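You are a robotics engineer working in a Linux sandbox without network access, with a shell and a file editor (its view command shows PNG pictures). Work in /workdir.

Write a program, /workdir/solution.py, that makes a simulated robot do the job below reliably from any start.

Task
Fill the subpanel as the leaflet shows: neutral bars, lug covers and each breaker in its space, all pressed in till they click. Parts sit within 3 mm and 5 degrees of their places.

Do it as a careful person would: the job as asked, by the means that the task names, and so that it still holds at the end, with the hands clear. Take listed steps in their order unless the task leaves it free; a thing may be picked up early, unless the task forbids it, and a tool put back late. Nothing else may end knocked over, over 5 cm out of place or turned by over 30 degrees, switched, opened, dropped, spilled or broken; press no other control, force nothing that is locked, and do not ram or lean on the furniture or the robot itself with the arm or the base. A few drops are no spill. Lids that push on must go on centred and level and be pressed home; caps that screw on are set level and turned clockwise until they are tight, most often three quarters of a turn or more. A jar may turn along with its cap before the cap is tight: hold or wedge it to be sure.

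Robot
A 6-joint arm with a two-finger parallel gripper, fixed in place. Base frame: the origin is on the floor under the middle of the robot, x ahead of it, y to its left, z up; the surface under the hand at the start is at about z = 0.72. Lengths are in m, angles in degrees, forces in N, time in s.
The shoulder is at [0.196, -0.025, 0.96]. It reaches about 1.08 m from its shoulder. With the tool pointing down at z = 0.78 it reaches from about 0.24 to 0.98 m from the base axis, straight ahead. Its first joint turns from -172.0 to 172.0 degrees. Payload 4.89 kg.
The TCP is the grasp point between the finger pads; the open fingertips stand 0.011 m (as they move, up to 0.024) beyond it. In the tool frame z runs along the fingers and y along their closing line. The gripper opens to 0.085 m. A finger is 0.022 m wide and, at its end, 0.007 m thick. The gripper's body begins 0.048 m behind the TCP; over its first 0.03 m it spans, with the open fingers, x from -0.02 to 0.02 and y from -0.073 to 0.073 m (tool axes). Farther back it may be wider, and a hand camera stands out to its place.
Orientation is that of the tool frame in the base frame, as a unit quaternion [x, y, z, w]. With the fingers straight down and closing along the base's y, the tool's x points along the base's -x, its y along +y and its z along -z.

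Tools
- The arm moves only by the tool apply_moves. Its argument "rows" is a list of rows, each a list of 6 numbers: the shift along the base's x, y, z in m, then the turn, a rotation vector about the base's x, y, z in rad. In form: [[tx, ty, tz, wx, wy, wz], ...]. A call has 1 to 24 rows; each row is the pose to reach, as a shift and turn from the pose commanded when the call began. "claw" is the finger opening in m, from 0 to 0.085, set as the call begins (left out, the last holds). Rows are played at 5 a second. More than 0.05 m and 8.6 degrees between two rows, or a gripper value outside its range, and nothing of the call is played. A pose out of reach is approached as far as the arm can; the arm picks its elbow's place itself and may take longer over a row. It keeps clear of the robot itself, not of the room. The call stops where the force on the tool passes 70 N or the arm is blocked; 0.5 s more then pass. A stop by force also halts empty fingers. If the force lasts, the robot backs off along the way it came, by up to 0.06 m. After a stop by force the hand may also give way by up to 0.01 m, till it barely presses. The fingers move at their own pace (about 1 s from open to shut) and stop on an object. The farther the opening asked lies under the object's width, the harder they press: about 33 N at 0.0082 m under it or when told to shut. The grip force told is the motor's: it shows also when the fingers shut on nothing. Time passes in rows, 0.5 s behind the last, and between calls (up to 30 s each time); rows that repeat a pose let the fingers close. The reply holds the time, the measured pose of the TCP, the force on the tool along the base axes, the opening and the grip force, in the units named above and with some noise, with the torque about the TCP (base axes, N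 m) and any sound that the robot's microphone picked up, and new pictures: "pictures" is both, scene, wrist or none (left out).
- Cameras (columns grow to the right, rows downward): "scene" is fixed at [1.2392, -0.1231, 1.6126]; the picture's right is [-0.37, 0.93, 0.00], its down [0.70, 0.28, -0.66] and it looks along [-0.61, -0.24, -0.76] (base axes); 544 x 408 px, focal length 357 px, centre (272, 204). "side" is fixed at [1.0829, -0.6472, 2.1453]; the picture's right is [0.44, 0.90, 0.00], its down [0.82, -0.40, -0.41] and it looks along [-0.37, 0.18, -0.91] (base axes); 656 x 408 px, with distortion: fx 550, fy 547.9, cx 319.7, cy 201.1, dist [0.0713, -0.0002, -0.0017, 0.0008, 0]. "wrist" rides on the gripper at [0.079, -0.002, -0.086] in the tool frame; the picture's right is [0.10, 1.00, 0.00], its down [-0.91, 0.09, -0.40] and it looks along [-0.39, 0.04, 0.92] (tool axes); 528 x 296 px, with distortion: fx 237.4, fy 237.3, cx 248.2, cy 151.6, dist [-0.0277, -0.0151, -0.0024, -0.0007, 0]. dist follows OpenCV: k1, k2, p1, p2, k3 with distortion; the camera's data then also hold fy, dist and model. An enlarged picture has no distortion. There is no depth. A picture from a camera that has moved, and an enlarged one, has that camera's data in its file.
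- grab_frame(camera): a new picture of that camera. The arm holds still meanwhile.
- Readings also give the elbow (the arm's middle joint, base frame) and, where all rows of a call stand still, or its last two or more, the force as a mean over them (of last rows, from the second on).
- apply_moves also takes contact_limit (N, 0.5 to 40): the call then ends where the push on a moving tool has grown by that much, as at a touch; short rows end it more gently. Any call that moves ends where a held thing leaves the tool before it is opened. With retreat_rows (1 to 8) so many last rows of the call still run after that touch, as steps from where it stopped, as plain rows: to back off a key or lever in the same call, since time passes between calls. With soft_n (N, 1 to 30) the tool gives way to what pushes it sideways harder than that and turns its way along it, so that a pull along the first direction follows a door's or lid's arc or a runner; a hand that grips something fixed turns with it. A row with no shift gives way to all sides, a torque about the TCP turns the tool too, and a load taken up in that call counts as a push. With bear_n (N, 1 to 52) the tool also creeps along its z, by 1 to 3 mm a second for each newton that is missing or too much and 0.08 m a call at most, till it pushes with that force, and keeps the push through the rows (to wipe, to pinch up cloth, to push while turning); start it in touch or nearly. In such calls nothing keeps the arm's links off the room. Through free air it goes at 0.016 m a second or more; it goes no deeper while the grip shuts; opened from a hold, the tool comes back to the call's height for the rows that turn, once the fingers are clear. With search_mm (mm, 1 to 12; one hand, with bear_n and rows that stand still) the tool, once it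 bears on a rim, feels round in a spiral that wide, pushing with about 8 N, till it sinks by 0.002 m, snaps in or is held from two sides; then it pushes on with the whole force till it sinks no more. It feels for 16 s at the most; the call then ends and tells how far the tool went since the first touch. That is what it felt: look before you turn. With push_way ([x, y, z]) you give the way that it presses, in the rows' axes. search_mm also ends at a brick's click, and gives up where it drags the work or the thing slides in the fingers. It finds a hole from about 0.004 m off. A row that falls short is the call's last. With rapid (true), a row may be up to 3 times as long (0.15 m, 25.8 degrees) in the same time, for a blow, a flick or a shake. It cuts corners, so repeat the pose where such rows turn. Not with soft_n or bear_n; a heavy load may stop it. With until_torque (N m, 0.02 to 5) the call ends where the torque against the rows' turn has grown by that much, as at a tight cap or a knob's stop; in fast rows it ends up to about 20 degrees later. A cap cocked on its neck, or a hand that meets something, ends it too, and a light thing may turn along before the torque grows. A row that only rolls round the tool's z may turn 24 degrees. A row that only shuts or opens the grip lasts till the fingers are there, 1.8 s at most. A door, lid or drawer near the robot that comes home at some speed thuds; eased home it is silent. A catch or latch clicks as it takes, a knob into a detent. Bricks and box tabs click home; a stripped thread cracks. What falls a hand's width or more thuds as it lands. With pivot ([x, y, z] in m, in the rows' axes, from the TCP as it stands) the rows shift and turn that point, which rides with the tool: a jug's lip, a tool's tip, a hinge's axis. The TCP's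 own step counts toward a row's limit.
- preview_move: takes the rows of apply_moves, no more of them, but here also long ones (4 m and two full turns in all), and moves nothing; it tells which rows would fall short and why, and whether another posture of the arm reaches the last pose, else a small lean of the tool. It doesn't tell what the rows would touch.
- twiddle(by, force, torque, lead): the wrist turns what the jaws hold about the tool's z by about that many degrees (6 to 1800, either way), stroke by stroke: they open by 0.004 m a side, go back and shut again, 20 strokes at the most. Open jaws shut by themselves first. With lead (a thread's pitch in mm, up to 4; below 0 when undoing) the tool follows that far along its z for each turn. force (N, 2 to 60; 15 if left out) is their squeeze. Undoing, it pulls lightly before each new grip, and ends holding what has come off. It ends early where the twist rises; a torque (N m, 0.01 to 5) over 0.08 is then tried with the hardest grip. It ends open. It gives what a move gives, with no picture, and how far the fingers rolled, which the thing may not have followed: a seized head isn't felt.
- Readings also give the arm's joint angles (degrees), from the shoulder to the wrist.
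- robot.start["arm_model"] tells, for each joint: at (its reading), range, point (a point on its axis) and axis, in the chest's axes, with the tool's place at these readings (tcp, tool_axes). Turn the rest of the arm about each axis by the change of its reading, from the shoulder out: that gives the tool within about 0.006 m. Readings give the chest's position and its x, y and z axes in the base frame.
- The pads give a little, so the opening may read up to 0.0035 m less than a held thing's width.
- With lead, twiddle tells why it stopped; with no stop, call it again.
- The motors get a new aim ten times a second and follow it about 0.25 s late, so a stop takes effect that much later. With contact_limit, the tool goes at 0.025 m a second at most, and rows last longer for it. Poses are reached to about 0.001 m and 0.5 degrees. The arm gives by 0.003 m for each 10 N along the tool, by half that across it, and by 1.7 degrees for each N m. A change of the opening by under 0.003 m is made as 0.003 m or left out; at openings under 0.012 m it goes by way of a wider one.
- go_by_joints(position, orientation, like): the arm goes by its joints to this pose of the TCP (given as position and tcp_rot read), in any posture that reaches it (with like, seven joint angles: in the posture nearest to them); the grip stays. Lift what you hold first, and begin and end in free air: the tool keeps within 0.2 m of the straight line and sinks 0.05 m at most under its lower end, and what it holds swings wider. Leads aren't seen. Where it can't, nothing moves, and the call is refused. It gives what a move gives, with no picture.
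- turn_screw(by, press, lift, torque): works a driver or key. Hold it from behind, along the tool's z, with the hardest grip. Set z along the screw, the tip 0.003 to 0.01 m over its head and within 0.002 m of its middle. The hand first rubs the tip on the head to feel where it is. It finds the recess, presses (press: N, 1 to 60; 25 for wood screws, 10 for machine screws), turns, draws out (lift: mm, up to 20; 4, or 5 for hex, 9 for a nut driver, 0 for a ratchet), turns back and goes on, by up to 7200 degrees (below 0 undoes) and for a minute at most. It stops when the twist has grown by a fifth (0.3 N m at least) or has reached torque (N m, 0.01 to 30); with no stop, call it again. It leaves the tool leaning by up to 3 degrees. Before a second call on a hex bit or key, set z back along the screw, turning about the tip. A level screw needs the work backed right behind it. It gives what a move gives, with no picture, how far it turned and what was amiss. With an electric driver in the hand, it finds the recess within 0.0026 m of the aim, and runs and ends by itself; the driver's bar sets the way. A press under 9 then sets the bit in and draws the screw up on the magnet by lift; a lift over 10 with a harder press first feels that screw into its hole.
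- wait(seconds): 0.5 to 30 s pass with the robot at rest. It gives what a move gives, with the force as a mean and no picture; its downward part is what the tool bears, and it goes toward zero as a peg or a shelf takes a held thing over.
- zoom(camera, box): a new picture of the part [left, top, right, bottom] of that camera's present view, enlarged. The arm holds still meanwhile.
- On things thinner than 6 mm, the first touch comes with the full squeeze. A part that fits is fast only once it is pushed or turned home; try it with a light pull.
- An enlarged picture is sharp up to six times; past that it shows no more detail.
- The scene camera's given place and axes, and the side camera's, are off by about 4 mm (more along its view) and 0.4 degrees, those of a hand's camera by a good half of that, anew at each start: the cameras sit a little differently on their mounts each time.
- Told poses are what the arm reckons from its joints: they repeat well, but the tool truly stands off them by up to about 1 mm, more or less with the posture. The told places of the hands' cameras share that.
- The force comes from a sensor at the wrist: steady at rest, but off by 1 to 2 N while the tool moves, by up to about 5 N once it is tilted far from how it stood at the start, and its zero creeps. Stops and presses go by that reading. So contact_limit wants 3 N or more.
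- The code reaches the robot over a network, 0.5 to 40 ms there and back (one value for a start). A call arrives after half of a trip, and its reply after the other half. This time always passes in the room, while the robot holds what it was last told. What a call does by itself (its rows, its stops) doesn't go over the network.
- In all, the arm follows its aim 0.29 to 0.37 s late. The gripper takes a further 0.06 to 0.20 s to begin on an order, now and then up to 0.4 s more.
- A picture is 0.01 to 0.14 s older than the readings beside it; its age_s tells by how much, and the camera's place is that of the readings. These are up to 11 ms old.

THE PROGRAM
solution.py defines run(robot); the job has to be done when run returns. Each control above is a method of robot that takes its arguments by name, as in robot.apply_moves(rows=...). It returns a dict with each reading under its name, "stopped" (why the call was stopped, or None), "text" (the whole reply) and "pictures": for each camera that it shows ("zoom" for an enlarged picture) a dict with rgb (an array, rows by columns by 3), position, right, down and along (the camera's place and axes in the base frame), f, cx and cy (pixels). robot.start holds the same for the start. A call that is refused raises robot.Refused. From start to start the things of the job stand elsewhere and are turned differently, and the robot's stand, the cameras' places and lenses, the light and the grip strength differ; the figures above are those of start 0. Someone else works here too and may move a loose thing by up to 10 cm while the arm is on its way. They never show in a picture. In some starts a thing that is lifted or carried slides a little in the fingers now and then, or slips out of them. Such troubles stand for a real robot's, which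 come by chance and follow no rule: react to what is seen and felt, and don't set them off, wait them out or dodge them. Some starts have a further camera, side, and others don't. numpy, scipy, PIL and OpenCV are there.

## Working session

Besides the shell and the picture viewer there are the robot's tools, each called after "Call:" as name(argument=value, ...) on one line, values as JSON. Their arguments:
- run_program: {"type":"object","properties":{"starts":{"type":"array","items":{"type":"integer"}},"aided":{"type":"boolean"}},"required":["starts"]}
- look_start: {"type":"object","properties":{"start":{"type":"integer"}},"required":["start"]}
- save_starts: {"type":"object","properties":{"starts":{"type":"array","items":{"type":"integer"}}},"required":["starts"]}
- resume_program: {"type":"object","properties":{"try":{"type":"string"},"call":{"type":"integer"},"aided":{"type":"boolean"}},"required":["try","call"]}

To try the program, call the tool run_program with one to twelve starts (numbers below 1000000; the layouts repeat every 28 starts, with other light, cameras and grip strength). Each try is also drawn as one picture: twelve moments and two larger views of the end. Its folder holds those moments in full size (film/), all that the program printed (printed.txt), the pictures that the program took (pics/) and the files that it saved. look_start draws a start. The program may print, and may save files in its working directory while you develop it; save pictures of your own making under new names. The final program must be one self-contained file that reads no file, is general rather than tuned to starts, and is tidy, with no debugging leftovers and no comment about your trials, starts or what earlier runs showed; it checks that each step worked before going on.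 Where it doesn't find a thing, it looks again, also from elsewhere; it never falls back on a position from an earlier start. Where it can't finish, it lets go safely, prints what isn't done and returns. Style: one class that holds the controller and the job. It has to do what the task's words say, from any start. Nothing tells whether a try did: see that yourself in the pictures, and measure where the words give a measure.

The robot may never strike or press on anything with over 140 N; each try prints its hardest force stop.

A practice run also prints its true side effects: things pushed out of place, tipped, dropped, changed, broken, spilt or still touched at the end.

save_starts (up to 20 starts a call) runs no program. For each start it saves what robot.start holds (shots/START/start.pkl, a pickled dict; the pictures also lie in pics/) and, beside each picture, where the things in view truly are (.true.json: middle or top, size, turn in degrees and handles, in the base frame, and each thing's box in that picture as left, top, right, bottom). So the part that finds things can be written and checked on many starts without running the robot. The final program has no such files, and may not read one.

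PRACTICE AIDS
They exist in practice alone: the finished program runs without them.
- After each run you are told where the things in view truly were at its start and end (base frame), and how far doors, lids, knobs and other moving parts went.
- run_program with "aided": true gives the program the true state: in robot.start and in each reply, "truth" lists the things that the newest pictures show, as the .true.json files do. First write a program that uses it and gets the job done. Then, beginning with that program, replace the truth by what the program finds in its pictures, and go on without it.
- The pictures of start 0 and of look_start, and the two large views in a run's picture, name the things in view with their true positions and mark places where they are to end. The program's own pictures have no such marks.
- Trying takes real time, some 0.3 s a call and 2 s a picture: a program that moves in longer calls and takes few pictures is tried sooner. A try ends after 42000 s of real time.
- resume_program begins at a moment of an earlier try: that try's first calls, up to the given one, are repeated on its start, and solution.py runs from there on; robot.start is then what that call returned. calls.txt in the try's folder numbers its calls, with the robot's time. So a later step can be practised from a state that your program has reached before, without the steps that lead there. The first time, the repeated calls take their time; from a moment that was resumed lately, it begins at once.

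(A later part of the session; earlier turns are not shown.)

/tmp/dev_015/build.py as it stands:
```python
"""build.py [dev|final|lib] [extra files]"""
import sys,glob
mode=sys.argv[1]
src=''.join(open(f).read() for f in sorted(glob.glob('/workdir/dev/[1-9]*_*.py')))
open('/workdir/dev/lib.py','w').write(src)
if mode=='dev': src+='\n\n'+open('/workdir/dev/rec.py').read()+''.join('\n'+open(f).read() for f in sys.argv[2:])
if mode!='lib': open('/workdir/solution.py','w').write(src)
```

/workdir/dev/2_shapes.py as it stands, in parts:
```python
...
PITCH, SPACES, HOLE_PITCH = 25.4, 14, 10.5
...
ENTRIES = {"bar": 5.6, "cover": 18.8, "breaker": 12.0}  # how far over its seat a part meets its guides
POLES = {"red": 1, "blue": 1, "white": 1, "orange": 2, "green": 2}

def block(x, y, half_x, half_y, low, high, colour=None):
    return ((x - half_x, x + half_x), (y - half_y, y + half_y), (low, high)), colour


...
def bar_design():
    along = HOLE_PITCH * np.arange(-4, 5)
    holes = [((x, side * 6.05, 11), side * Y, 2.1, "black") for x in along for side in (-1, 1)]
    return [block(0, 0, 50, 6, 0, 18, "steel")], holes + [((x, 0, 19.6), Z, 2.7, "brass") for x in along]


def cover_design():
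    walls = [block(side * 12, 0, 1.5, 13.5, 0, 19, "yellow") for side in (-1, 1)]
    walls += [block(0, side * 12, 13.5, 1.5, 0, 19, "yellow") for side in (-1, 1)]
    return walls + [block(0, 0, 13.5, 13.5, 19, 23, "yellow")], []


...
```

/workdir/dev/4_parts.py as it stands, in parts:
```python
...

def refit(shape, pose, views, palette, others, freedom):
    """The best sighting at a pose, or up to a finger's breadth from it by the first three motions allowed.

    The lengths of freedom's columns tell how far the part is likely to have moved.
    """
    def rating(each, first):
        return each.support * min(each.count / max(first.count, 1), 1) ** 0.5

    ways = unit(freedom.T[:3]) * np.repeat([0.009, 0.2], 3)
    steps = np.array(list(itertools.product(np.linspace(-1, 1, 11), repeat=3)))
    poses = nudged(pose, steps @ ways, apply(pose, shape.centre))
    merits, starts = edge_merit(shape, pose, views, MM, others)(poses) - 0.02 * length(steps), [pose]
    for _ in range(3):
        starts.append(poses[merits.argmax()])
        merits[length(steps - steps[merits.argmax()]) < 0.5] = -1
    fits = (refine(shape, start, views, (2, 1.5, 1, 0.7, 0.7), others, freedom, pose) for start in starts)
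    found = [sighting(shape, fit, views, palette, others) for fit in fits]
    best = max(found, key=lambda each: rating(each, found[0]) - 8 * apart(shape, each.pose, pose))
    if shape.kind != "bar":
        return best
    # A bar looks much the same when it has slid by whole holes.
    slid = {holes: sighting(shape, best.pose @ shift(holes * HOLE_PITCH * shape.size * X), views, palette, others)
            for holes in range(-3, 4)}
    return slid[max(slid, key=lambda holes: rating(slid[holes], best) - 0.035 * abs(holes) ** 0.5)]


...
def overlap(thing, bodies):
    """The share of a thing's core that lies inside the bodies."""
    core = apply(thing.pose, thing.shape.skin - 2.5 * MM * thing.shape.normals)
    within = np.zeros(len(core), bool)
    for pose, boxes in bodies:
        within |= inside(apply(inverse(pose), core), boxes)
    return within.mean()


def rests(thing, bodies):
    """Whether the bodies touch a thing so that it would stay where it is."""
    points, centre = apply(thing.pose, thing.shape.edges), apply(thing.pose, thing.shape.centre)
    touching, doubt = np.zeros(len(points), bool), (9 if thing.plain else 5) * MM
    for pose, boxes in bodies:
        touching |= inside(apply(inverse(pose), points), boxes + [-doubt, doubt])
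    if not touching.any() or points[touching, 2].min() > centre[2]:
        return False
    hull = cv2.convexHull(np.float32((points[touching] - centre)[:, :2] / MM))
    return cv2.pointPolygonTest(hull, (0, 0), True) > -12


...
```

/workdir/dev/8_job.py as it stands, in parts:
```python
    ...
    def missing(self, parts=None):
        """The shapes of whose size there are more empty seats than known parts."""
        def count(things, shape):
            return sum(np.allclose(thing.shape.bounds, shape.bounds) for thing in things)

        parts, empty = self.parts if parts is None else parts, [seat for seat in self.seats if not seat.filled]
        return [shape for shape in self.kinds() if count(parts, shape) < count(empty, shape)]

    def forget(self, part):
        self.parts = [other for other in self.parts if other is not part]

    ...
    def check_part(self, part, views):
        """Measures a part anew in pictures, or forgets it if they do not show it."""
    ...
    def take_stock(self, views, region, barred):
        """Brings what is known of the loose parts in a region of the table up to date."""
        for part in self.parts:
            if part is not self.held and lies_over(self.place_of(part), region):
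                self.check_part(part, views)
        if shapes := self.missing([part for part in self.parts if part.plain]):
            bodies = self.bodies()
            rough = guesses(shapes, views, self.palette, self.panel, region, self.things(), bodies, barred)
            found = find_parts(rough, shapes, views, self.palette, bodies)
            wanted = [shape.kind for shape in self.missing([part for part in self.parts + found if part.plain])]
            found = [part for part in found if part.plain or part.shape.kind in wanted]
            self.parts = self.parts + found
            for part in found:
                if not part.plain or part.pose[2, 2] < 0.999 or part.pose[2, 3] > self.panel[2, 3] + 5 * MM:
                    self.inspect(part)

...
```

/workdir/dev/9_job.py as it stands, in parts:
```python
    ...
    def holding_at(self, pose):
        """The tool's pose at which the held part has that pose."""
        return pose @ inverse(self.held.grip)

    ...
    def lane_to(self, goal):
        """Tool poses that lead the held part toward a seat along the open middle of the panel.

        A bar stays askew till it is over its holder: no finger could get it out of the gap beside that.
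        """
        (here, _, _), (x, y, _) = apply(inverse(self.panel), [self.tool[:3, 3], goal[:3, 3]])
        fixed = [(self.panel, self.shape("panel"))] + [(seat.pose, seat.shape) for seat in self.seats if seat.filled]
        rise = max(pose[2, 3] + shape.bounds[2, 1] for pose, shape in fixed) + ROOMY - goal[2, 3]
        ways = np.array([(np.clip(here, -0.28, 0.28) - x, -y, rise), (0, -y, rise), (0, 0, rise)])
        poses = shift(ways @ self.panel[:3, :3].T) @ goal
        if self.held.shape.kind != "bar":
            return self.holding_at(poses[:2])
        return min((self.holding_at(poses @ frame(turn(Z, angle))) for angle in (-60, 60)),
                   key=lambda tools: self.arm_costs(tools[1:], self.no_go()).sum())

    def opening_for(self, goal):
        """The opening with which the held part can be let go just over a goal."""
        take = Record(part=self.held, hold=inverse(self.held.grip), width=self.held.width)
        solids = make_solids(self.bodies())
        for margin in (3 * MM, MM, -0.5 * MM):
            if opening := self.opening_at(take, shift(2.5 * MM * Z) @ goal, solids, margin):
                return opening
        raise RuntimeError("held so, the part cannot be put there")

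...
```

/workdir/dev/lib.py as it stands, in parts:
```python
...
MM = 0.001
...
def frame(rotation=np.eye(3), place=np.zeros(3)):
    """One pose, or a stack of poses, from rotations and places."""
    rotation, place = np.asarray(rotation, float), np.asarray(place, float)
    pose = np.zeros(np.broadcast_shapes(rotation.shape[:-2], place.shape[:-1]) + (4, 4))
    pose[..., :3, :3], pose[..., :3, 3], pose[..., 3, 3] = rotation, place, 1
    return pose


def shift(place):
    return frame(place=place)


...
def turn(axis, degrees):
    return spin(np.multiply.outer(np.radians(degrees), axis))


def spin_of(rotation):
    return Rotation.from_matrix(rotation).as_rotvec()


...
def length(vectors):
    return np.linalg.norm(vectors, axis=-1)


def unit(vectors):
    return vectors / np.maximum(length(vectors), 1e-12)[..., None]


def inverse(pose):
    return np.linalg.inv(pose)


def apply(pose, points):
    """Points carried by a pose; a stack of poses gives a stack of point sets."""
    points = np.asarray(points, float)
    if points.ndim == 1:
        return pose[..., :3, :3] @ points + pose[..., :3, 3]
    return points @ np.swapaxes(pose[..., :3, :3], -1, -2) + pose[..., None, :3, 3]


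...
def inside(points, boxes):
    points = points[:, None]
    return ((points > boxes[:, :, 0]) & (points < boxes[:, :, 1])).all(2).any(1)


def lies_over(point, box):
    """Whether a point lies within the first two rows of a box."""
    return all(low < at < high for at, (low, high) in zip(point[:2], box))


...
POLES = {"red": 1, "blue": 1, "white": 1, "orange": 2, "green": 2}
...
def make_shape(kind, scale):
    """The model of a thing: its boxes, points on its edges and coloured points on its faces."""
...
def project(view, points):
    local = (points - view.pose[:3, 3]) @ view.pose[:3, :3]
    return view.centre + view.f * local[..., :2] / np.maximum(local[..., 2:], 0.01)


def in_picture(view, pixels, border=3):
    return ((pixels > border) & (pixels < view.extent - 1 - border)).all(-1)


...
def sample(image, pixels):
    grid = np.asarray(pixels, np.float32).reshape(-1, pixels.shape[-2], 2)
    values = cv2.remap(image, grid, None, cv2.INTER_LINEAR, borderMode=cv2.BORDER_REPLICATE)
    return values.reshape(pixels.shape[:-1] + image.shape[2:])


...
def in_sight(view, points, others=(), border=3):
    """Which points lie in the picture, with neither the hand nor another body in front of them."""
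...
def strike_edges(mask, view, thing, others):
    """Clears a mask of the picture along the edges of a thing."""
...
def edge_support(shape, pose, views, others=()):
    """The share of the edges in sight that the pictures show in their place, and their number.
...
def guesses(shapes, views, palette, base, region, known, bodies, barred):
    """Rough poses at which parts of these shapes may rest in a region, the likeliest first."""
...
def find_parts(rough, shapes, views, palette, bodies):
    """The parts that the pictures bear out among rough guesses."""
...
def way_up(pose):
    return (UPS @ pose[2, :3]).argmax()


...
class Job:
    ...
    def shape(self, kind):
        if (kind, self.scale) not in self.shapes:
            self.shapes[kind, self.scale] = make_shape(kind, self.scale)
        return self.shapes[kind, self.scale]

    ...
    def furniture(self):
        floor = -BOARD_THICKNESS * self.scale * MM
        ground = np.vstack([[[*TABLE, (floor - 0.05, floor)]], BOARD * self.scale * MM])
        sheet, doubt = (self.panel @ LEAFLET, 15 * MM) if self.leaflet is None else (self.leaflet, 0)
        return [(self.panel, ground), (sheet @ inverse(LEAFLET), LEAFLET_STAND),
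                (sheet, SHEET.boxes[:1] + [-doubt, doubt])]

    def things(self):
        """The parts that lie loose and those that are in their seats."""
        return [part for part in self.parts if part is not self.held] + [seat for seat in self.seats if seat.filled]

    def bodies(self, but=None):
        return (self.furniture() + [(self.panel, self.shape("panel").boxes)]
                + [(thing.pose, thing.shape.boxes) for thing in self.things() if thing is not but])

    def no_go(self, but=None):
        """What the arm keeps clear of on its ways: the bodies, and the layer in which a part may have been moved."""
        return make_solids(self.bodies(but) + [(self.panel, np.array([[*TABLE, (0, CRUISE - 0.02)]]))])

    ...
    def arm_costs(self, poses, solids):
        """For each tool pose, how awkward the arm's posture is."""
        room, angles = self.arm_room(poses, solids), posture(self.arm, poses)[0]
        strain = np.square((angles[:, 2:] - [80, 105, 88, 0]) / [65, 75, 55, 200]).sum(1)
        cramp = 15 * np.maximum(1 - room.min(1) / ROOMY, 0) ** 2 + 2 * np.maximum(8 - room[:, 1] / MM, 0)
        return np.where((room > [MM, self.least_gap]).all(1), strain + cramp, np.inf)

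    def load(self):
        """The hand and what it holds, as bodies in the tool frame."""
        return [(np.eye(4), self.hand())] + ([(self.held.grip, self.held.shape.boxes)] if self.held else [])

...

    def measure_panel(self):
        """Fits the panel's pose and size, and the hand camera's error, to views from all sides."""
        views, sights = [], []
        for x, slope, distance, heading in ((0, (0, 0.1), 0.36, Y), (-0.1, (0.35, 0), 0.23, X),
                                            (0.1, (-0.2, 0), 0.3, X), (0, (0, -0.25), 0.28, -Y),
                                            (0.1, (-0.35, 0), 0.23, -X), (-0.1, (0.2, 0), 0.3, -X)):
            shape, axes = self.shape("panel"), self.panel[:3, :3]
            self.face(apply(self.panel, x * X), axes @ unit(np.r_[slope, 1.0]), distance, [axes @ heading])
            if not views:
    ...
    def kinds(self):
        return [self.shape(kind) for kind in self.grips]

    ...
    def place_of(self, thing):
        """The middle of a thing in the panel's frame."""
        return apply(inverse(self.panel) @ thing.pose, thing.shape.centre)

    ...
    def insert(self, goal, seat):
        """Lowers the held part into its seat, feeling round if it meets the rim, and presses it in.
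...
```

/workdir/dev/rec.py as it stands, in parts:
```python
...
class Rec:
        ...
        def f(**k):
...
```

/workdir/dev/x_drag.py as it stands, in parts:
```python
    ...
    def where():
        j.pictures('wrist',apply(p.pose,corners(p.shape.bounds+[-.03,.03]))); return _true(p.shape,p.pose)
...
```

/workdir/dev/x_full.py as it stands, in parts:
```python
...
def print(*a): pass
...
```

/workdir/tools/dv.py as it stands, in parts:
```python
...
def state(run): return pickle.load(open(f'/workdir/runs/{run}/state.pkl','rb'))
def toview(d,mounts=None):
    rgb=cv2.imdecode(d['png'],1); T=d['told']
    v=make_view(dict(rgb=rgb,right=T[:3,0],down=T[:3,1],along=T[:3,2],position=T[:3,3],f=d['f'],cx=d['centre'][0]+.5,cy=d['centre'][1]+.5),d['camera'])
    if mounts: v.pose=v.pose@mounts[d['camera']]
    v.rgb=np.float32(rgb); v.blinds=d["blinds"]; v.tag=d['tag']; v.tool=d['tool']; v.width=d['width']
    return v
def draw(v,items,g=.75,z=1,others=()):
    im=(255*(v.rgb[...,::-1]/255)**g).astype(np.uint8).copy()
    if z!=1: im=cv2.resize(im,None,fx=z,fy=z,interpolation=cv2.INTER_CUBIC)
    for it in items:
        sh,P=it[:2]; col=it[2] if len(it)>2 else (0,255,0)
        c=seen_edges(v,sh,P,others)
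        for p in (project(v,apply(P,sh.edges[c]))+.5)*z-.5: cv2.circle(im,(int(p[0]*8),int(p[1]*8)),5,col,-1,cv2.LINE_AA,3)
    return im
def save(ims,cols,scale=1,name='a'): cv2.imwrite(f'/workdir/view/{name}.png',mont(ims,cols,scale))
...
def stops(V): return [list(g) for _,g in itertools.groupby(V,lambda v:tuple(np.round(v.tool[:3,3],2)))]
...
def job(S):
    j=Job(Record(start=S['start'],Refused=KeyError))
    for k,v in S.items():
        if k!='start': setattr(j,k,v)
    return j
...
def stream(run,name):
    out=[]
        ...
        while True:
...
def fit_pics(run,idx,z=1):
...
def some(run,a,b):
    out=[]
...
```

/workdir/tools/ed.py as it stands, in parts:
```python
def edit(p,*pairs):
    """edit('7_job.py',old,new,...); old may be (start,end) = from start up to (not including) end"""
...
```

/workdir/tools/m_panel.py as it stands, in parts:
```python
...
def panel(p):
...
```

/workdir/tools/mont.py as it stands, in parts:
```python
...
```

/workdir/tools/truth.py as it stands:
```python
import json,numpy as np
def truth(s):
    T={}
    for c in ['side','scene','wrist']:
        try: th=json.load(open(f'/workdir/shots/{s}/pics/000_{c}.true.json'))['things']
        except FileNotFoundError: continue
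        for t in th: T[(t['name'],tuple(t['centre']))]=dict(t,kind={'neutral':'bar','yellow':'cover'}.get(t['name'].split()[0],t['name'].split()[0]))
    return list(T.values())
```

```bash
cd /workdir; cat > tools/t_cmp.py <<'E'
"""t_cmp.py run call : known parts against the truth"""
import sys; sys.path.insert(0,'/workdir/tools')
from dv import *
run=sys.argv[1]; S=state(run); T=S['start']['truth']; T=T['things'] if isinstance(T,dict) else T
for c in map(int,sys.argv[2:]):
    d=next(d for d in stream(run,'snaps') if d['call']>=c); j=job(S); j.shapes={}
    C=np.array([apply(P,j.shape(k).centre) for k,P in d['parts']]); used=set(); out=[]; E=[]
    for t in T:
        if 'centre' not in t: continue
        e=C-t['centre']; i=length(e).argmin(); n=t.get('name',t.get('what'))
        if length(e[i])>.008: out.append(('MISS',n,(apply(inverse(j.panel),np.array(t['centre']))*1000).round())); continue
        used.add(i); E.append(e[i]@j.panel[:3,:3]*1000)
        if d['parts'][i][0] not in n: out.append(('KIND',n,d['parts'][i][0]))
    print(d['call'],out,'PHANTOM',[(k,(apply(inverse(j.panel),C[i])*1000).round()) for i,(k,P) in enumerate(d['parts']) if i not in used],'err',np.mean(E,0),np.std(E,0))
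E
python3 tools/t_cmp.py 024_start71 108 146 309 441 466; python3 - <<'E'
import sys; sys.path.insert(0,'/workdir/tools')
from dv import *
run='024_start71'; j=job(state(run)); R=some(run,22,46); p=np.array([0.589,-0.15,0.75]); V=[toview(d,j.mounts) for d in R]
print(apply(inverse(j.panel),p)); save([draw(v,[]) for v in V if in_picture(v,project(v,p))][:4],2)
E
```

```text
108 [('MISS', 'orange double breaker', array([-268.,    1.,   33.])), ('MISS', 'red breaker', array([-336.,    1.,   33.]))] PHANTOM [('red', array([-281.,    1.,   30.])), ('red', array([-257.,    1.,   29.]))] err [-1.05 -0.62 -1.15] [0.48 0.76 0.7 ]
146 [('MISS', 'orange double breaker', array([-268.,    1.,   33.])), ('MISS', 'red breaker', array([-336.,    1.,   33.]))] PHANTOM [('red', array([-281.,    1.,   32.])), ('red', array([-257.,    1.,   31.]))] err [-0.92 -0.66 -1.09] [0.42 0.72 0.57]
309 [('MISS', 'orange double breaker', array([-268.,    1.,   33.]))] PHANTOM [('red', array([-280.,    2.,   32.])), ('red', array([-257.,    1.,   32.]))] err [-1.07 -0.55 -1.08] [0.56 0.8  0.59]
441 [('MISS', 'neutral bar', array([-300.,  111.,    9.]))] PHANTOM [] err [-0.98 -0.51 -1.66] [0.47 0.73 0.86]
466 [('MISS', 'neutral bar', array([-300.,  111.,    9.]))] PHANTOM [('bar', array([-86., -16.,  36.]))] err [-1.   -0.53 -1.59] [0.45 0.72 0.91]
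[0.24 0.13 0.01]
```

View /workdir/view/a.png

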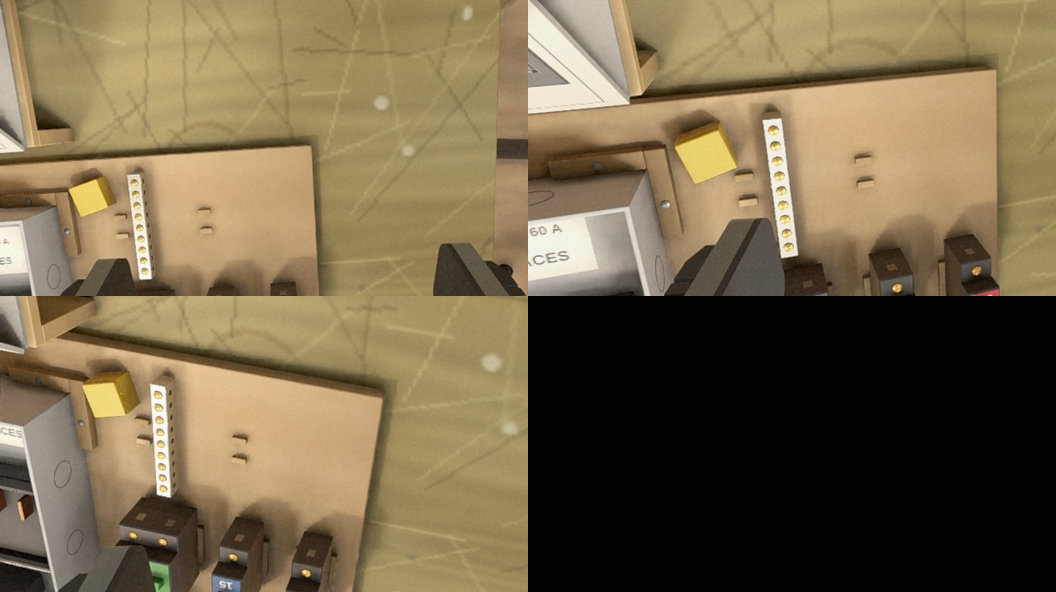

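```bash
cd /workdir; cat > /tmp/t2.py <<'E'
import sys; sys.path.insert(0,'/workdir/tools')
from dv import *
import lib
run='024_start71'; j=job(state(run)); j.shapes={}; j.parts=[]
for s in j.seats: s.shape=j.shape(s.shape.kind); s.filled=s.clicked=False
j.grips={s.shape.kind:0 for s in j.seats}
V=[toview(d,j.mounts) for d in some(run,49,68) if d['tag']=='survey']; print(len(V))
pan=Record(shape=j.shape('panel'),pose=j.panel)
for v in V: strike_edges(v.fresh,v,pan,j.furniture()[1:])
g=guesses(j.kinds(),V,j.palette,j.panel,[[-.59,-.2],[-.21,.33]],[],j.bodies(),[(j.panel,pan.shape.bounds[None])])
near=lambda x: abs(j.place_of(x)[0]+.3)<.06 and abs(j.place_of(x)[1])<.03
print([(i,x.shape.kind,round(x.merit,2),*(j.place_of(x)*1000).round()) for i,x in enumerate(g) if near(x)][:8].__repr__().replace('np.float64',''))
st=lib.settle
def s2(*a):
    r=st(*a)
    if near(r): print(r.shape.kind,(j.place_of(r)*1000).round(),'up%d sup %.2f paint %.2f merit %.2f'%(way_up(r.pose),r.support,r.paint,r.merit),r.sure,r.plain)
    return r
lib.settle=s2
F=find_parts(g,j.kinds(),V,j.palette,j.bodies()); print([(f.shape.kind,'%.2f'%f.support) for f in F])
p=apply(j.panel,[-.3,0,.05]); save([draw(v,[]) for v in V if in_picture(v,project(v,p),20)][:4],2)
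E
python3 /tmp/t2.py
```

```text
16
[(21, 'orange', (0.46), (-269.0), (3.0), (33.0)), (22, 'red', (0.45), (-338.0), (0.0), (33.0)), (56, 'red', (0.25), (-281.0), (3.0), (33.0)), (130, 'red', (0.12), (-254.0), (0.0), (28.0))]
orange [-269.    1.   29.] up2 sup 0.61 paint 0.87 merit 1.35 True True
orange [-269.    1.   29.] up2 sup 0.60 paint 0.88 merit 1.30 True True
red [-337.    1.   29.] up2 sup 0.62 paint 0.95 merit 1.00 True True
red [-338.    1.   29.] up2 sup 0.62 paint 0.95 merit 1.00 True True
red [-281.    2.   31.] up2 sup 0.46 paint 0.87 merit 0.48 True False
red [-281.    1.   30.] up2 sup 0.48 paint 0.90 merit 0.56 True False
red [-257.    1.   29.] up2 sup 0.44 paint 0.85 merit 0.43 True False
red [-257.    1.   29.] up2 sup 0.46 paint 0.85 merit 0.49 True False
[('white', '0.57'), ('bar', '0.74'), ('blue', '0.61'), ('blue', '0.54'), ('cover', '0.80'), ('red', '0.61'), ('red', '0.48'), ('red', '0.44')]
```

View /workdir/view/a.png

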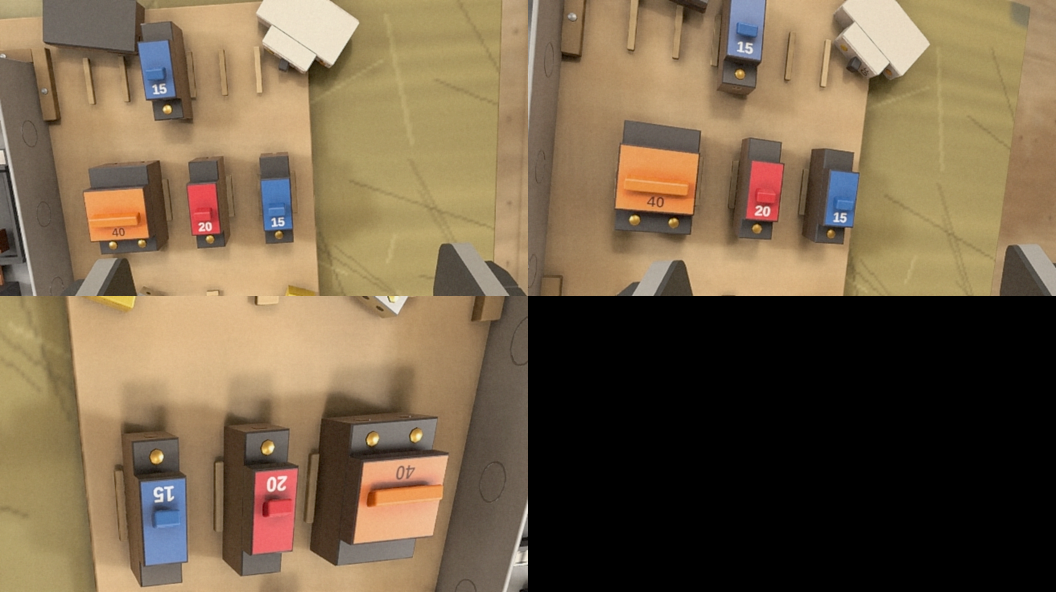

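```bash
cd /workdir; cat > tools/t_cal.py <<'E'
import sys,glob; sys.path.insert(0,'/workdir/tools')
from dv import *
for run in sys.argv[1:]:
    S=state(run); j=job(S); T=S['start']['truth']; T=T['things'] if isinstance(T,dict) else T
    L=[max(t['size']) for t in T if 'size' in t and 'bar' in t.get('name',t.get('what'))]
    V=[toview(d,j.mounts) for d in some(run,0,24) if d['tag']=='measure_panel'][1:]
    m=j.mounts['wrist']; sh=j.shape('panel')
    print(run[4:],'scale %.4f true %.3f'%(j.scale,L[0]*10),'mount',(m[:3,3]*1000).round(1),np.degrees(spin_of(m[:3,:3])),'sup',np.array([edge_support(sh,j.panel,W)[0] for W in stops(V)]))
E
python3 tools/t_cal.py 024_start71 023_start71 024_start{59,72,75,30} 023_start{58,60,70,73,76,78,80,82} 022_start{56,57,62,64,65,66,67,69,77}
```

```text
start71 scale 0.9491 true 0.950 mount [ 0.8  2.  -1.7] [-0.01 -0.14  0.04] sup [0.68 0.62 0.76 0.69 0.61 0.77]
start71 scale 0.9489 true 0.950 mount [ 0.8  2.1 -1.9] [ 0.   -0.16  0.08] sup [0.68 0.63 0.75 0.69 0.64 0.74]
start59 scale 0.9893 true 0.990 mount [-0.5 -0.6  2.2] [0.24 0.07 0.07] sup [0.74 0.63 0.79 0.68 0.65 0.78]
start72 scale 0.9228 true 0.920 mount [-1.5  2.8 -2.3] [-0.07 -0.05 -0.07] sup [0.71 0.67 0.76 0.63 0.62 0.77]
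start75 scale 0.9490 true 0.950 mount [ 0.9  3.1 -1. ] [-0.03 -0.07  0.1 ] sup [0.69 0.58 0.74 0.71 0.62 0.74]
start30 scale 0.9950 true 0.990 mount [ 0.7  2.4 -0.3] [-0.07  0.11 -0.24] sup [0.69 0.59 0.78 0.68 0.64 0.75]
start58 scale 0.9936 true 0.990 mount [-0.7  0.7 -3.1] [ 0.01  0.09 -0.14] sup [0.66 0.55 0.75 0.68 0.58 0.75]
start60 scale 0.9755 true 0.980 mount [ 0.3  2.3 -1.8] [0.06 0.27 0.08] sup [0.6  0.57 0.71 0.64 0.57 0.72]
start70 scale 0.9273 true 0.930 mount [ 1.   2.1 -4.2] [-0.19 -0.03 -0.03] sup [0.71 0.65 0.78 0.62 0.62 0.78]
start73 scale 0.9621 true 0.960 mount [1.1 1.  0.1] [-0.34  0.06 -0.15] sup [0.71 0.67 0.79 0.7  0.67 0.78]
start76 scale 0.9973 true 1.000 mount [ 0.2 -0.6  1.7] [ 0.15 -0.12  0.01] sup [0.66 0.54 0.69 0.59 0.56 0.69]
start78 scale 0.9907 true 0.990 mount [-1.  -0.  -3.3] [ 0.15  0.   -0.17] sup [0.56 0.5  0.68 0.56 0.53 0.67]
start80 scale 0.9833 true 0.990 mount [ 0.5  2.2 -0.5] [0.   0.13 0.09] sup [0.64 0.5  0.73 0.64 0.53 0.71]
start82 scale 0.9874 true 0.990 mount [ 1.8 -1.2  0.7] [ 0.17  0.   -0.14] sup [0.74 0.68 0.78 0.68 0.64 0.77]
start56 scale 0.9655 true 0.960 mount [ 1.4  0.2 -1.3] [ 0.12  0.11 -0.02] sup [0.7  0.64 0.79 0.67 0.69 0.8 ]
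start57 scale 0.9969 true 1.000 mount [-0.9  1.5  1.1] [0.15 0.24 0.04] sup [0.74 0.63 0.79 0.7  0.7  0.78]
start62 scale 0.9891 true 0.990 mount [-0.   1.6 -0.6] [ 0.1  -0.05 -0.01] sup [0.56 0.55 0.73 0.6  0.56 0.7 ]
start64 scale 0.9346 true 0.930 mount [-1.  -0.9  1.5] [ 0.04 -0.12 -0.03] sup [0.77 0.7  0.76 0.73 0.71 0.82]
start65 scale 0.9415 true 0.940 mount [-0.3  4.5 -2.1] [ 0.04  0.07 -0.17] sup [0.65 0.57 0.7  0.59 0.57 0.71]
start66 scale 0.9880 true 0.990 mount [-0.2  0.1 -3.4] [ 0.04 -0.13  0.22] sup [0.71 0.67 0.8  0.71 0.67 0.8 ]
start67 scale 0.9566 true 0.960 mount [-1.5  2.  -0.8] [ 0.05 -0.12 -0.06] sup [0.71 0.67 0.79 0.66 0.65 0.79]
start69 scale 0.9527 true 0.950 mount [-0.1  0.4  0.4] [ 0.03 -0.23  0.08] sup [0.72 0.69 0.79 0.68 0.66 0.78]
start77 scale 0.9349 true 0.930 mount [ 1.5  2.4 -0.4] [ 0.02 -0.08  0.07] sup [0.72 0.7  0.79 0.7  0.68 0.79]
```

```bash
cd /workdir; cat > /tmp/t3.py <<'E'
import sys,glob; sys.path.insert(0,'/workdir/tools')
from dv import *
for run in sys.argv[1:]:
    S=state(run); j=job(S); j.shapes={}; T=S['start']['truth']; T=T['things'] if isinstance(T,dict) else T
    C=np.array([t['centre'] for t in T if 'centre' in t])
    d=next(d for d in stream(run,'snaps') if len(d['parts'])>=15)
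    R=[]
    for k,P in d['parts']:
        c=apply(P,j.shape(k).centre); e=min(c-C,key=length); p=apply(inverse(j.panel),P[:3,3])
        if P[2,2]>.99 and abs(p[2])<.007 and k in POLES and length(e)<.008: R.append([p[0],p[2],*e@j.panel[:3,:3]])
    R=np.array(R)*1000
    print(run[9:],*['| z %.1f min %.1f err %s'%(R[m,1].mean(),R[m,1].min(),R[m,2:].mean(0).round(1)) for m in (R[:,0]<0,R[:,0]>0)])
E
python3 /tmp/t3.py 024_start{71,59,72,75,30} 023_start{58,60,70,73,76,78,80,82} 022_start{56,57,62,64,65,66,67,69,77}
```

```text
71 | z 0.2 min 0.2 err [-1.8 -0.3 -0.5] | z -0.3 min -1.4 err [-0.7 -1.  -1.1]
59 | z -0.4 min -1.0 err [-0.1 -0.1 -0.6] | z 0.2 min -0.3 err [-0.1 -0.3 -0. ]
72 | z -0.1 min -0.6 err [ 0.1 -0.2 -0.1] | z -0.1 min -0.8 err [-0.   0.2 -0.2]
75 | z 0.7 min 0.2 err [ 0.3  0.  -0.3] | z -0.1 min -0.6 err [ 0.2  0.1 -1. ]
30 | z 0.6 min -0.2 err [ 0.4 -0.3  0.3] | z 0.5 min 0.1 err [0.2 0.1 0.2]
58 | z 0.2 min -0.3 err [ 0.1 -0.1  0.3] | z 0.5 min -0.1 err [ 0.2 -0.4  0.6]
60 | z -0.5 min -1.3 err [-0.7  0.2 -1. ] | z -0.6 min -1.1 err [-1.1  0.3 -1. ]
70 | z 0.2 min -0.4 err [-1.1 -0.  -0.5] | z 0.1 min -0.3 err [-0.8 -0.1 -0.7]
73 | z -0.8 min -1.4 err [ 0.  -0.1 -1.2] | z -0.4 min -1.5 err [-0.2 -0.1 -0.8]
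76 | z -1.1 min -1.4 err [ 0.6 -0.3 -2. ] | z -0.4 min -1.0 err [-0.  -0.2 -1.3]
78 | z 0.1 min -0.7 err [-0.3 -0.4 -0.2] | z -0.1 min -0.8 err [-0.2 -0.1 -0.5]
80 | z 0.2 min -0.3 err [ 0.1 -0.1 -0.9] | z -0.2 min -0.9 err [ 0.6 -0.1 -1.2]
82 | z -0.5 min -0.9 err [ 0.3 -0.5 -0.9] | z 0.1 min -0.4 err [ 0.1  0.2 -0.3]
56 | z -0.2 min -1.1 err [ 1.5 -1.  -0.7] | z 0.2 min -0.1 err [ 1.2  0.1 -0.2]
57 | z -0.1 min -0.2 err [-0.5  0.4 -1.4] | z -0.1 min -0.2 err [-0.5  0.1 -1.5]
62 | z -0.8 min -1.3 err [ 0.4 -0.6 -2.2] | z -0.6 min -0.8 err [-0.4 -0.2 -2. ]
64 | z 1.4 min 0.6 err [0.3 0.5 0.1] | z 0.6 min -0.3 err [ 0.1  0.6 -0.6]
65 | z -0.2 min -0.7 err [-0.1 -1.1 -1.6] | z 0.2 min 0.1 err [-0.4 -0.5 -1.2]
66 | z -0.5 min -0.7 err [-0.1 -0.9 -1.6] | z -0.3 min -0.5 err [ 0.7 -1.  -1.4]
67 | z 0.2 min -0.4 err [ 0.5 -0.1 -0.5] | z -0.0 min -1.0 err [ 0.  -0.  -0.8]
69 | z -0.3 min -1.2 err [ 0.4  0.  -1.5] | z 0.2 min -0.0 err [-0.2  0.6 -1. ]
77 | z -0.9 min -1.6 err [ 0.9  0.1 -1.7] | z -0.3 min -1.5 err [ 0.   0.4 -1.2]
```

```bash
cd /workdir; cat > /tmp/e.py <<'E'
import sys; sys.path.insert(0,'/workdir/tools')
from ed import edit
edit('4_parts.py',('    """The share of a thing\'s core that lies inside the bodies."""','def rests'),'''    """The share of a thing's core that lies inside the bodies, if the thing may be a little higher than it seems."""
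    core = apply(thing.pose, thing.shape.skin - 2.5 * MM * thing.shape.normals)
    points, within = np.vstack([core, core + 2 * MM * Z]), np.zeros(2 * len(core), bool)
    for pose, boxes in bodies:
        within |= inside(apply(inverse(pose), points), boxes)
    return within.reshape(2, -1).mean(1).min()


''')
edit('8_job.py',('        """Brings what is known of the loose parts','            found = find_parts'),'''        """Brings what is known of the loose parts in a region up to date; doubtful ones have to be found anew."""
        doubtful = []
        for part in self.parts:
            if part is not self.held and lies_over(self.place_of(part), region):
                self.check_part(part, views)
                if not part.plain:
                    self.forget(part)
                    doubtful.append(part)
        if shapes := self.missing([part for part in self.parts if part.plain]):
            bodies = self.bodies()
            rough = guesses(shapes, views, self.palette, self.panel, region, self.things(), bodies, barred)
''','found = find_parts(rough, shapes','found = find_parts(rough + doubtful, shapes')
edit('9_job.py',('        return min((self.holding_at(poses @ frame(turn(Z, angle)))','    def opening_for'),'''        lanes, solids = {skew: self.holding_at(poses @ frame(turn(Z, skew))) for skew in range(-60, 61, 20)}, self.no_go()
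        return lanes[min(lanes, key=lambda skew: self.arm_costs(lanes[skew][1:], solids).sum() - abs(skew) / 10)]

''')
edit('9_job.py','''        lanes, solids = {skew: self.holding_at(poses @ frame(turn(Z, skew))) for skew in range(-60, 61, 20)}, self.no_go()
        return lanes[min(lanes, key=lambda skew: self.arm_costs(lanes[skew][1:], solids).sum() - abs(skew) / 10)]''','''        lanes = {skew: self.holding_at(poses @ frame(turn(Z, skew))) for skew in range(-60, 61, 20)}
        return lanes[min(lanes, key=lambda skew: self.arm_costs(lanes[skew][1:], self.no_go()).sum() - abs(skew) / 10)]''')
E
python3 /tmp/e.py; python3 dev/build.py dev dev/x_full.py; python3 /tmp/t2.py | tail -1;  python3 tools/lg.py 024_start75 103 130 | cut -c1-150; python3 tools/lg.py 024_start71 555 590 | cut -c1-130 | head -24;  python3 tools/lg.py 024_start71 640 700 | cut -c1-130 | grep -v "^.* at " | head -20
```

```text
[('white', '0.57'), ('bar', '0.74'), ('orange', '0.61'), ('blue', '0.61'), ('blue', '0.54'), ('red', '0.62'), ('cover', '0.80'), ('red', '0.61')]
103/68 inspect 16 parts of 16 ba^1@-34,8
103/68 survey 16 parts of 16 ba^1@-34,8
103/68 PICK bar up 2 [298 109 8] lean 0 w11+12 gap 30
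107/69 fit approach bar sup 0.85 p0.98 n198 (-0.3 -0.1 -0.0|0.0 0.0 0.0) w22.9 true [0.7 0 0.7]
110/69 ERR the fingers did not close on the part [<lambda> pick] [297 109 31]
125/79 search 16 parts of 16 ba^1@-34,8
125/79 PICK bar up 2 [267 107 8] lean 0 w11+20 gap 22
128/80 fit approach bar sup 0.87 p0.99 n199 (0.3 0.0 -0.0|-0.0 0.0 -0.1) w32.0 true [-0.1 0.3 1.1]
558/334 fit measure_grip bar sup 0.56 p0.85 n89 (9.9 -0.1 -0.3|0.0 -0.3 0.0) w11.2 true [-19.7 0.6 0.3]
558/334 SEAT lean 0 gap 30
558/334 LANE [50 50 50] [27.11 27.11 20 ]
560/335 fit measure_grip bar sup 0.53 p0.49 n89 (-0.0 -0.1 -0.0|0.0 -0.1 0.1) w11.2 true [-19.4 -0.5 0.3]
562/335 at (-0.3 -0.1 10.6|-0.2 -0.1 -0.1) F [0 -0 -0] T
563/335 at (-0.6 -0.1 10.4|-0.2 0.2 -0.1) F [-0 0 2]
565/337 seat (0.0 0.2 0.0|0.0 0.0 -0.0)
566/338 fit measure_grip bar sup 0.52 p0.52 n89 (-0.1 0.0 0.0|-0.0 -0.2 -0.0) w11.2 true [-19.9 -0.4 -0.2]
567/338 at (-0.6 -0.1 10.3|-0.2 0.0 -0.1) F [-0 -0 2]
568/338 at (-0.8 -0.2 10.1|-0.3 0.3 0.1) F [0 -0 -0] T
569/338 at (-1.0 0.3 9.7|-0.2 0.5 0.0) F [0 1 2]
570/339 fit measure_grip bar sup 0.62 p0.55 n86 (-30.0 -0.2 -0.2|0.0 -0.2 0.1) w11.2 true [10.4 -0.5 0.5]
571/339 at (0.5 0.2 9.2|-0.0 -0.2 0.1) F [0 0 -1]
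572/339 at (0.4 -0.2 5.8|0.2 0.2 0.2) F [1 0 -0] T
573/339 at (0.5 -0.3 9.5|-0.0 0.0 0.2) F [1 0 -1]
574/340 fit measure_grip bar sup 0.59 p0.55 n115 (-0.2 0.2 -0.3|-0.0 -0.2 -0.0) w11.2 true [11 -0.4 0.9]
575/340 at (0.2 0.1 9.3|0.1 -0.1 0.2) F [1 0 -1]
576/340 at (0.1 0.0 5.3|0.1 0.3 0.3) F [0 0 -0] T
577/340 at (0.0 0.2 9.2|0.1 0.3 0.3) F [1 -1 -1]
578/341 fit measure_grip bar sup 0.62 p0.57 n115 (-0.0 -0.1 0.4|0.0 -0.0 -0.0) w11.2 true [10.6 0.2 -0.3]
579/341 at (-0.1 1.2 9.8|0.1 0.2 -0.2) F [-0 -1 0]
580/341 at (-1.0 0.1 8.2|-0.0 0.4 -0.1) F [0 -2 1] T
581/341 at (-0.4 0.6 9.2|0.1 0.2 -0.2) F [0 1 -1]
582/342 fit measure_grip bar sup 0.69 p0.60 n115 (-0.1 -0.1 0.3|-0.0 -0.4 0.0) w11.2 true [11.1 -0.2 -0.2]
647/364 -> clicked False
647/364 PRESS HOME bar
664/364 -> True True
664/364 PICK bar up 5 [-467 233 -4] lean 45 w11+20 gap 30
668/365 fit approach bar sup 0.89 p0.48 n65 (10.0 -0.2 -0.0|-0.0 -0.0 0.1) w32.0 true [1 -1.1 1.7]
675/368 inspect 15 parts of 15 wh^0@24,-18 wh^0@-42,-13 re^0@-25,-16
675/368 PICK bar up 2 [-467 233 -6] lean 15 w11+20 gap 30
678/369 fit approach bar sup 0.83 p0.98 n205 (9.5 0.3 -0.0|0.0 -0.0 0.1) w32.0 true [1.4 0.9 0 ]
684/372 inspect 15 parts of 15 wh^0@24,-18 wh^0@-42,-13 re^0@-25,-16
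684/372 PICK bar up 2 [-467 233 -6] lean 15 w11+20 gap 30
687/373 fit approach bar sup 0.85 p0.96 n216 (9.5 0.5 -0.0|0.0 -0.0 0.2) w32.0 true [1.4 0.9 0.5]
691/374 fit measure_grip bar sup 0.68 p0.72 n73 (9.9 -0.3 -0.2|0.0 0.0 0.1) w11.2 true [-0.1 1 1.3]
691/374 SEAT lean 15 gap 30
691/374 LANE [50 50 50] [23.99 27.11 20 ]
694/375 fit measure_grip bar sup 0.80 p0.62 n73 (-0.1 0.1 -0.2|-0.0 0.0 -0.0) w11.2 true [-0.8 -0.4 1.3]
698/377 seat (-0.2 0.5 0.0|0.0 0.0 0.0)
699/378 fit measure_grip bar sup 0.79 p0.60 n73 (0.1 0.0 0.3|-0.0 0.1 -0.0) w11.2 true [-0.2 -0.1 0.9]
```

```bash
cd /workdir; python3 tools/lg.py 024_start71 520 557 | cut -c1-130 | sed 's/wh^0.*//'; python3 - <<'E'
import sys; sys.path.insert(0,'/workdir/tools')
from dv import *
save(fit_pics('024_start71',[333,334,339,341]),2)
E
```

```text
535/325 inspect 17 parts of 16 
541/328 inspect 16 parts of 16 
541/328 search 16 parts of 16 
541/328 PICK bar up 2 [-90 -22 37] lean 0 w11+20 gap 30
544/329 fit approach bar sup 0.74 p0.87 n189 (-10.4 0.1 -0.0|0.0 -0.0 0.2) w32.0 true [0.7 1.2 -0.4]
551/332 inspect 16 parts of 16 
551/332 PICK bar up 2 [-90 -22 37] lean 0 w11+20 gap 30
554/333 fit approach bar sup 0.77 p0.85 n170 (-10.1 0.2 -0.0|-0.0 0.0 -0.1) w32.0 true [0.8 1.1 -0.1]
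```

View /workdir/view/a.png

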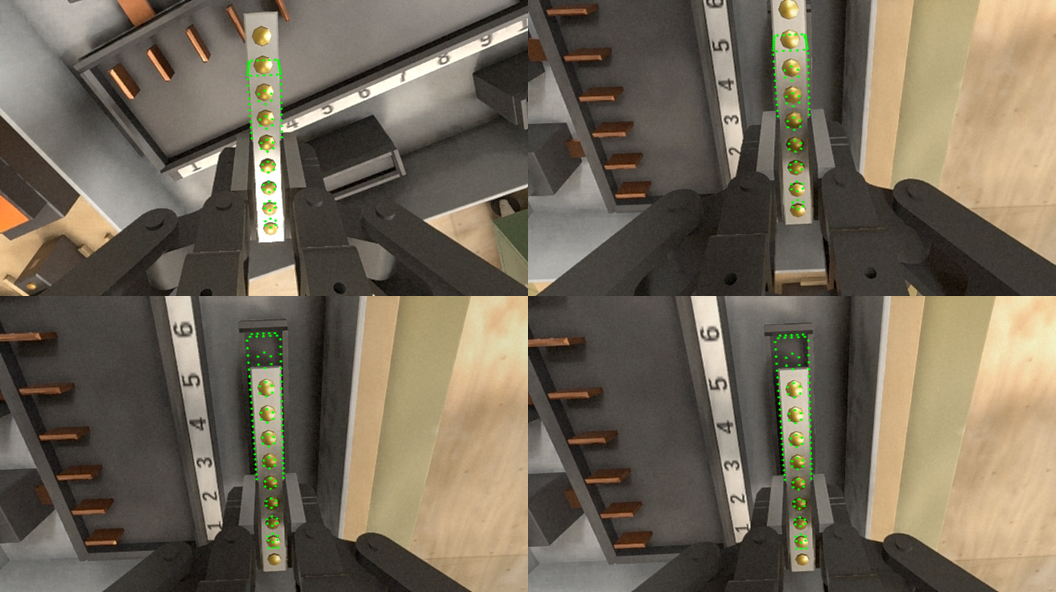

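```bash
cd /workdir; cat tools/t_alias.py; cat > /tmp/e.py <<'E'
import sys; sys.path.insert(0,'/workdir/tools')
from ed import edit
edit('4_parts.py','def refit(shape','''def count_holes(shape, pose, views, others):
    """A part's pose; that of a bar, whose edges fit almost as well a few holes off, by the holes and screws seen."""
    if shape.kind != "bar":
        return pose
    places = np.outer(np.arange(-7, 8) * HOLE_PITCH, X)
    votes = np.zeros(len(places))
    for view, (middle, normal, radius, _) in itertools.product(views, BAR_DOTS):
        spokes = turn(normal, [45, 135, 225, 315]) @ X
        around = np.vstack([0.6 * radius * spokes, np.minimum(middle + 5.5 * spokes, 18) - middle])
        points = apply(pose, (places[:, None] + middle + around) * shape.size)
        facing = unit(view.pose[:3, 3] - points[:, 0]) @ pose[:3, :3] @ normal > 0.3
        pixels = project(view, points)
        blue = sample(view.log, pixels)[..., 2]
        contrast = (np.median(blue[:, 4:], 1) - np.median(blue[:, :4], 1)) * (facing & in_picture(view, pixels).all(1))
        usual = np.clip(np.sort(contrast)[-3], 0, 0.5)
        vote = np.clip(contrast, 0, usual) - usual / 2
        votes += np.where(facing & in_sight(view, points[:, :4].mean(1), others), vote, np.maximum(vote, 0))
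    slides = np.arange(-3, 4)
    merits = np.convolve(votes, np.ones(9), "valid") - 0.1 * abs(slides) ** 0.5
    return pose @ shift(slides[merits.argmax()] * HOLE_PITCH * shape.size * X)


def refit(shape''')
edit('2_shapes.py',('    along = HOLE_PITCH * np.arange(-4, 5)','def cover_design'),'''    dots = [(middle + hole * HOLE_PITCH * X, *dot) for middle, *dot in BAR_DOTS for hole in range(-4, 5)]
    return [block(0, 0, 50, 6, 0, 18, "steel")], dots


''','POLES = {"red"','''BAR_DOTS = (((0, -6.05, 11), -Y, 2.1, "black"), ((0, 6.05, 11), Y, 2.1, "black"), ((0, 0, 19.6), Z, 2.7, "brass"))
POLES = {"red"''')
E
python3 /tmp/e.py; python3 dev/build.py lib
```

```text
"""collects the recorded bar fits with their views -> /tmp/bars.pkl"""
import sys; sys.path.insert(0,'/workdir/tools')
from dv import *
import glob
out=[]
for r in sorted(glob.glob('/workdir/runs/018_*')+glob.glob('/workdir/runs/02[1-9]_*')):
    run=r.split('/')[-1]; F=[f for f in stream(run,'fits') if f['kind']=='bar' and f['views'][0]<460]; S=state(run)
    R=some(run,0,F[-1]['views'][0]+1); sh=make_shape('bar',S['scale'])
    for f in F:
        d=R[f['views'][0]]; T=d['truth']; T=T['things'] if isinstance(T,dict) else T
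        e=[(np.array(t['centre'])-apply(f['found'],sh.centre))@f['found'][:3,:3]*1000 for t in T or [] if 'bar' in t['name']]
        if e: out.append((run,f,d,S['mounts'],S['scale'],S['palette'],min(e,key=length)))
pickle.dump(out,open('/tmp/bars.pkl','wb')); print(len(out))
```

```bash
cd /workdir; sed -i "s/    R=some(run,0,F\[-1\]/    if not F: continue\n    R=some(run,0,F[-1]/" tools/t_alias.py; python3 tools/t_alias.py; cat > tools/t_holes.py <<'E'
import sys,collections; sys.path.insert(0,'/workdir/tools')
from dv import *
D=pickle.load(open('/tmp/bars.pkl','rb')); st=collections.defaultdict(lambda:np.zeros((2,7),int)); bad=[]
for run,f,d,m,sc,pal,e in D:
    sh=make_shape('bar',sc); p=HOLE_PITCH*sc; k=round(e[0]/p)
    if length(e-[k*p,0,0])>3.5: continue
    P=f['found']@shift(k*p*MM*X); v=toview(d,m); key=(d['tag'],abs(P[2,:3]).argmax() if P[2,2]>-.7 else 5)
    r=[round((inverse(P)@count_holes(sh,P@shift(s*p*MM*X),[v],f['others']))[0,3]/MM/p) for s in range(-3,4)]
    st[key]+=[np.array(r)==0,np.ones(7,int)]
    if any(r[2:5]): bad.append((abs(r[3]),run,f['views'][0],key,r,draw(v,[(sh,P)])))
for k,v in sorted(st.items()): print(k[0],k[1],v[0],v[1,0])
bad.sort(key=lambda b:-b[0])
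for b in bad[:12]: print(b[1],b[2],b[3][0],b[4])
if bad: save([b[-1] for b in bad[:12]],4,.5)
E
python3 tools/t_holes.py
```

```text
536
approach 0 [32 31 31 42 31 30 30] 43
approach 1 [34 33 27 46 28 31 32] 46
approach 2 [32 32 27 78 27 36 36] 78
approach 5 [0 0 0 3 0 0 0] 3
measure_grip 0 [68 67 67 79 73 73 78] 82
measure_grip 1 [37 36 35 46 34 37 39] 46
measure_grip 2 [177 170 162 218 156 167 176] 231
measure_grip 5 [0 0 0 2 0 0 0] 2
018_start23 92 approach [-3, -2, -1, 1, 1, 1, 1]
018_start33 86 measure_grip [0, 1, 1, 1, 1, 2, 2]
021_start61 79 measure_grip [-3, -2, -1, -1, -1, -1, 1]
022_start56 88 measure_grip [-1, -1, -1, -1, -1, -1, 0]
022_start64 82 measure_grip [-1, -1, -1, -1, -1, -1, 1]
023_start70 81 measure_grip [-1, -1, -1, -1, -1, -1, 0]
023_start78 78 measure_grip [0, 1, 1, 1, 1, 1, 1]
024_start59 148 measure_grip [-1, -1, -1, -1, -1, -1, 0]
024_start71 334 measure_grip [-1, 1, 1, 1, 1, 2, 3]
024_start71 337 measure_grip [-1, 1, 1, 1, 1, 1, 1]
024_start71 338 measure_grip [0, 1, 1, 1, 1, 1, 1]
024_start71 339 measure_grip [-1, -1, -1, -1, -1, -1, 0]
```

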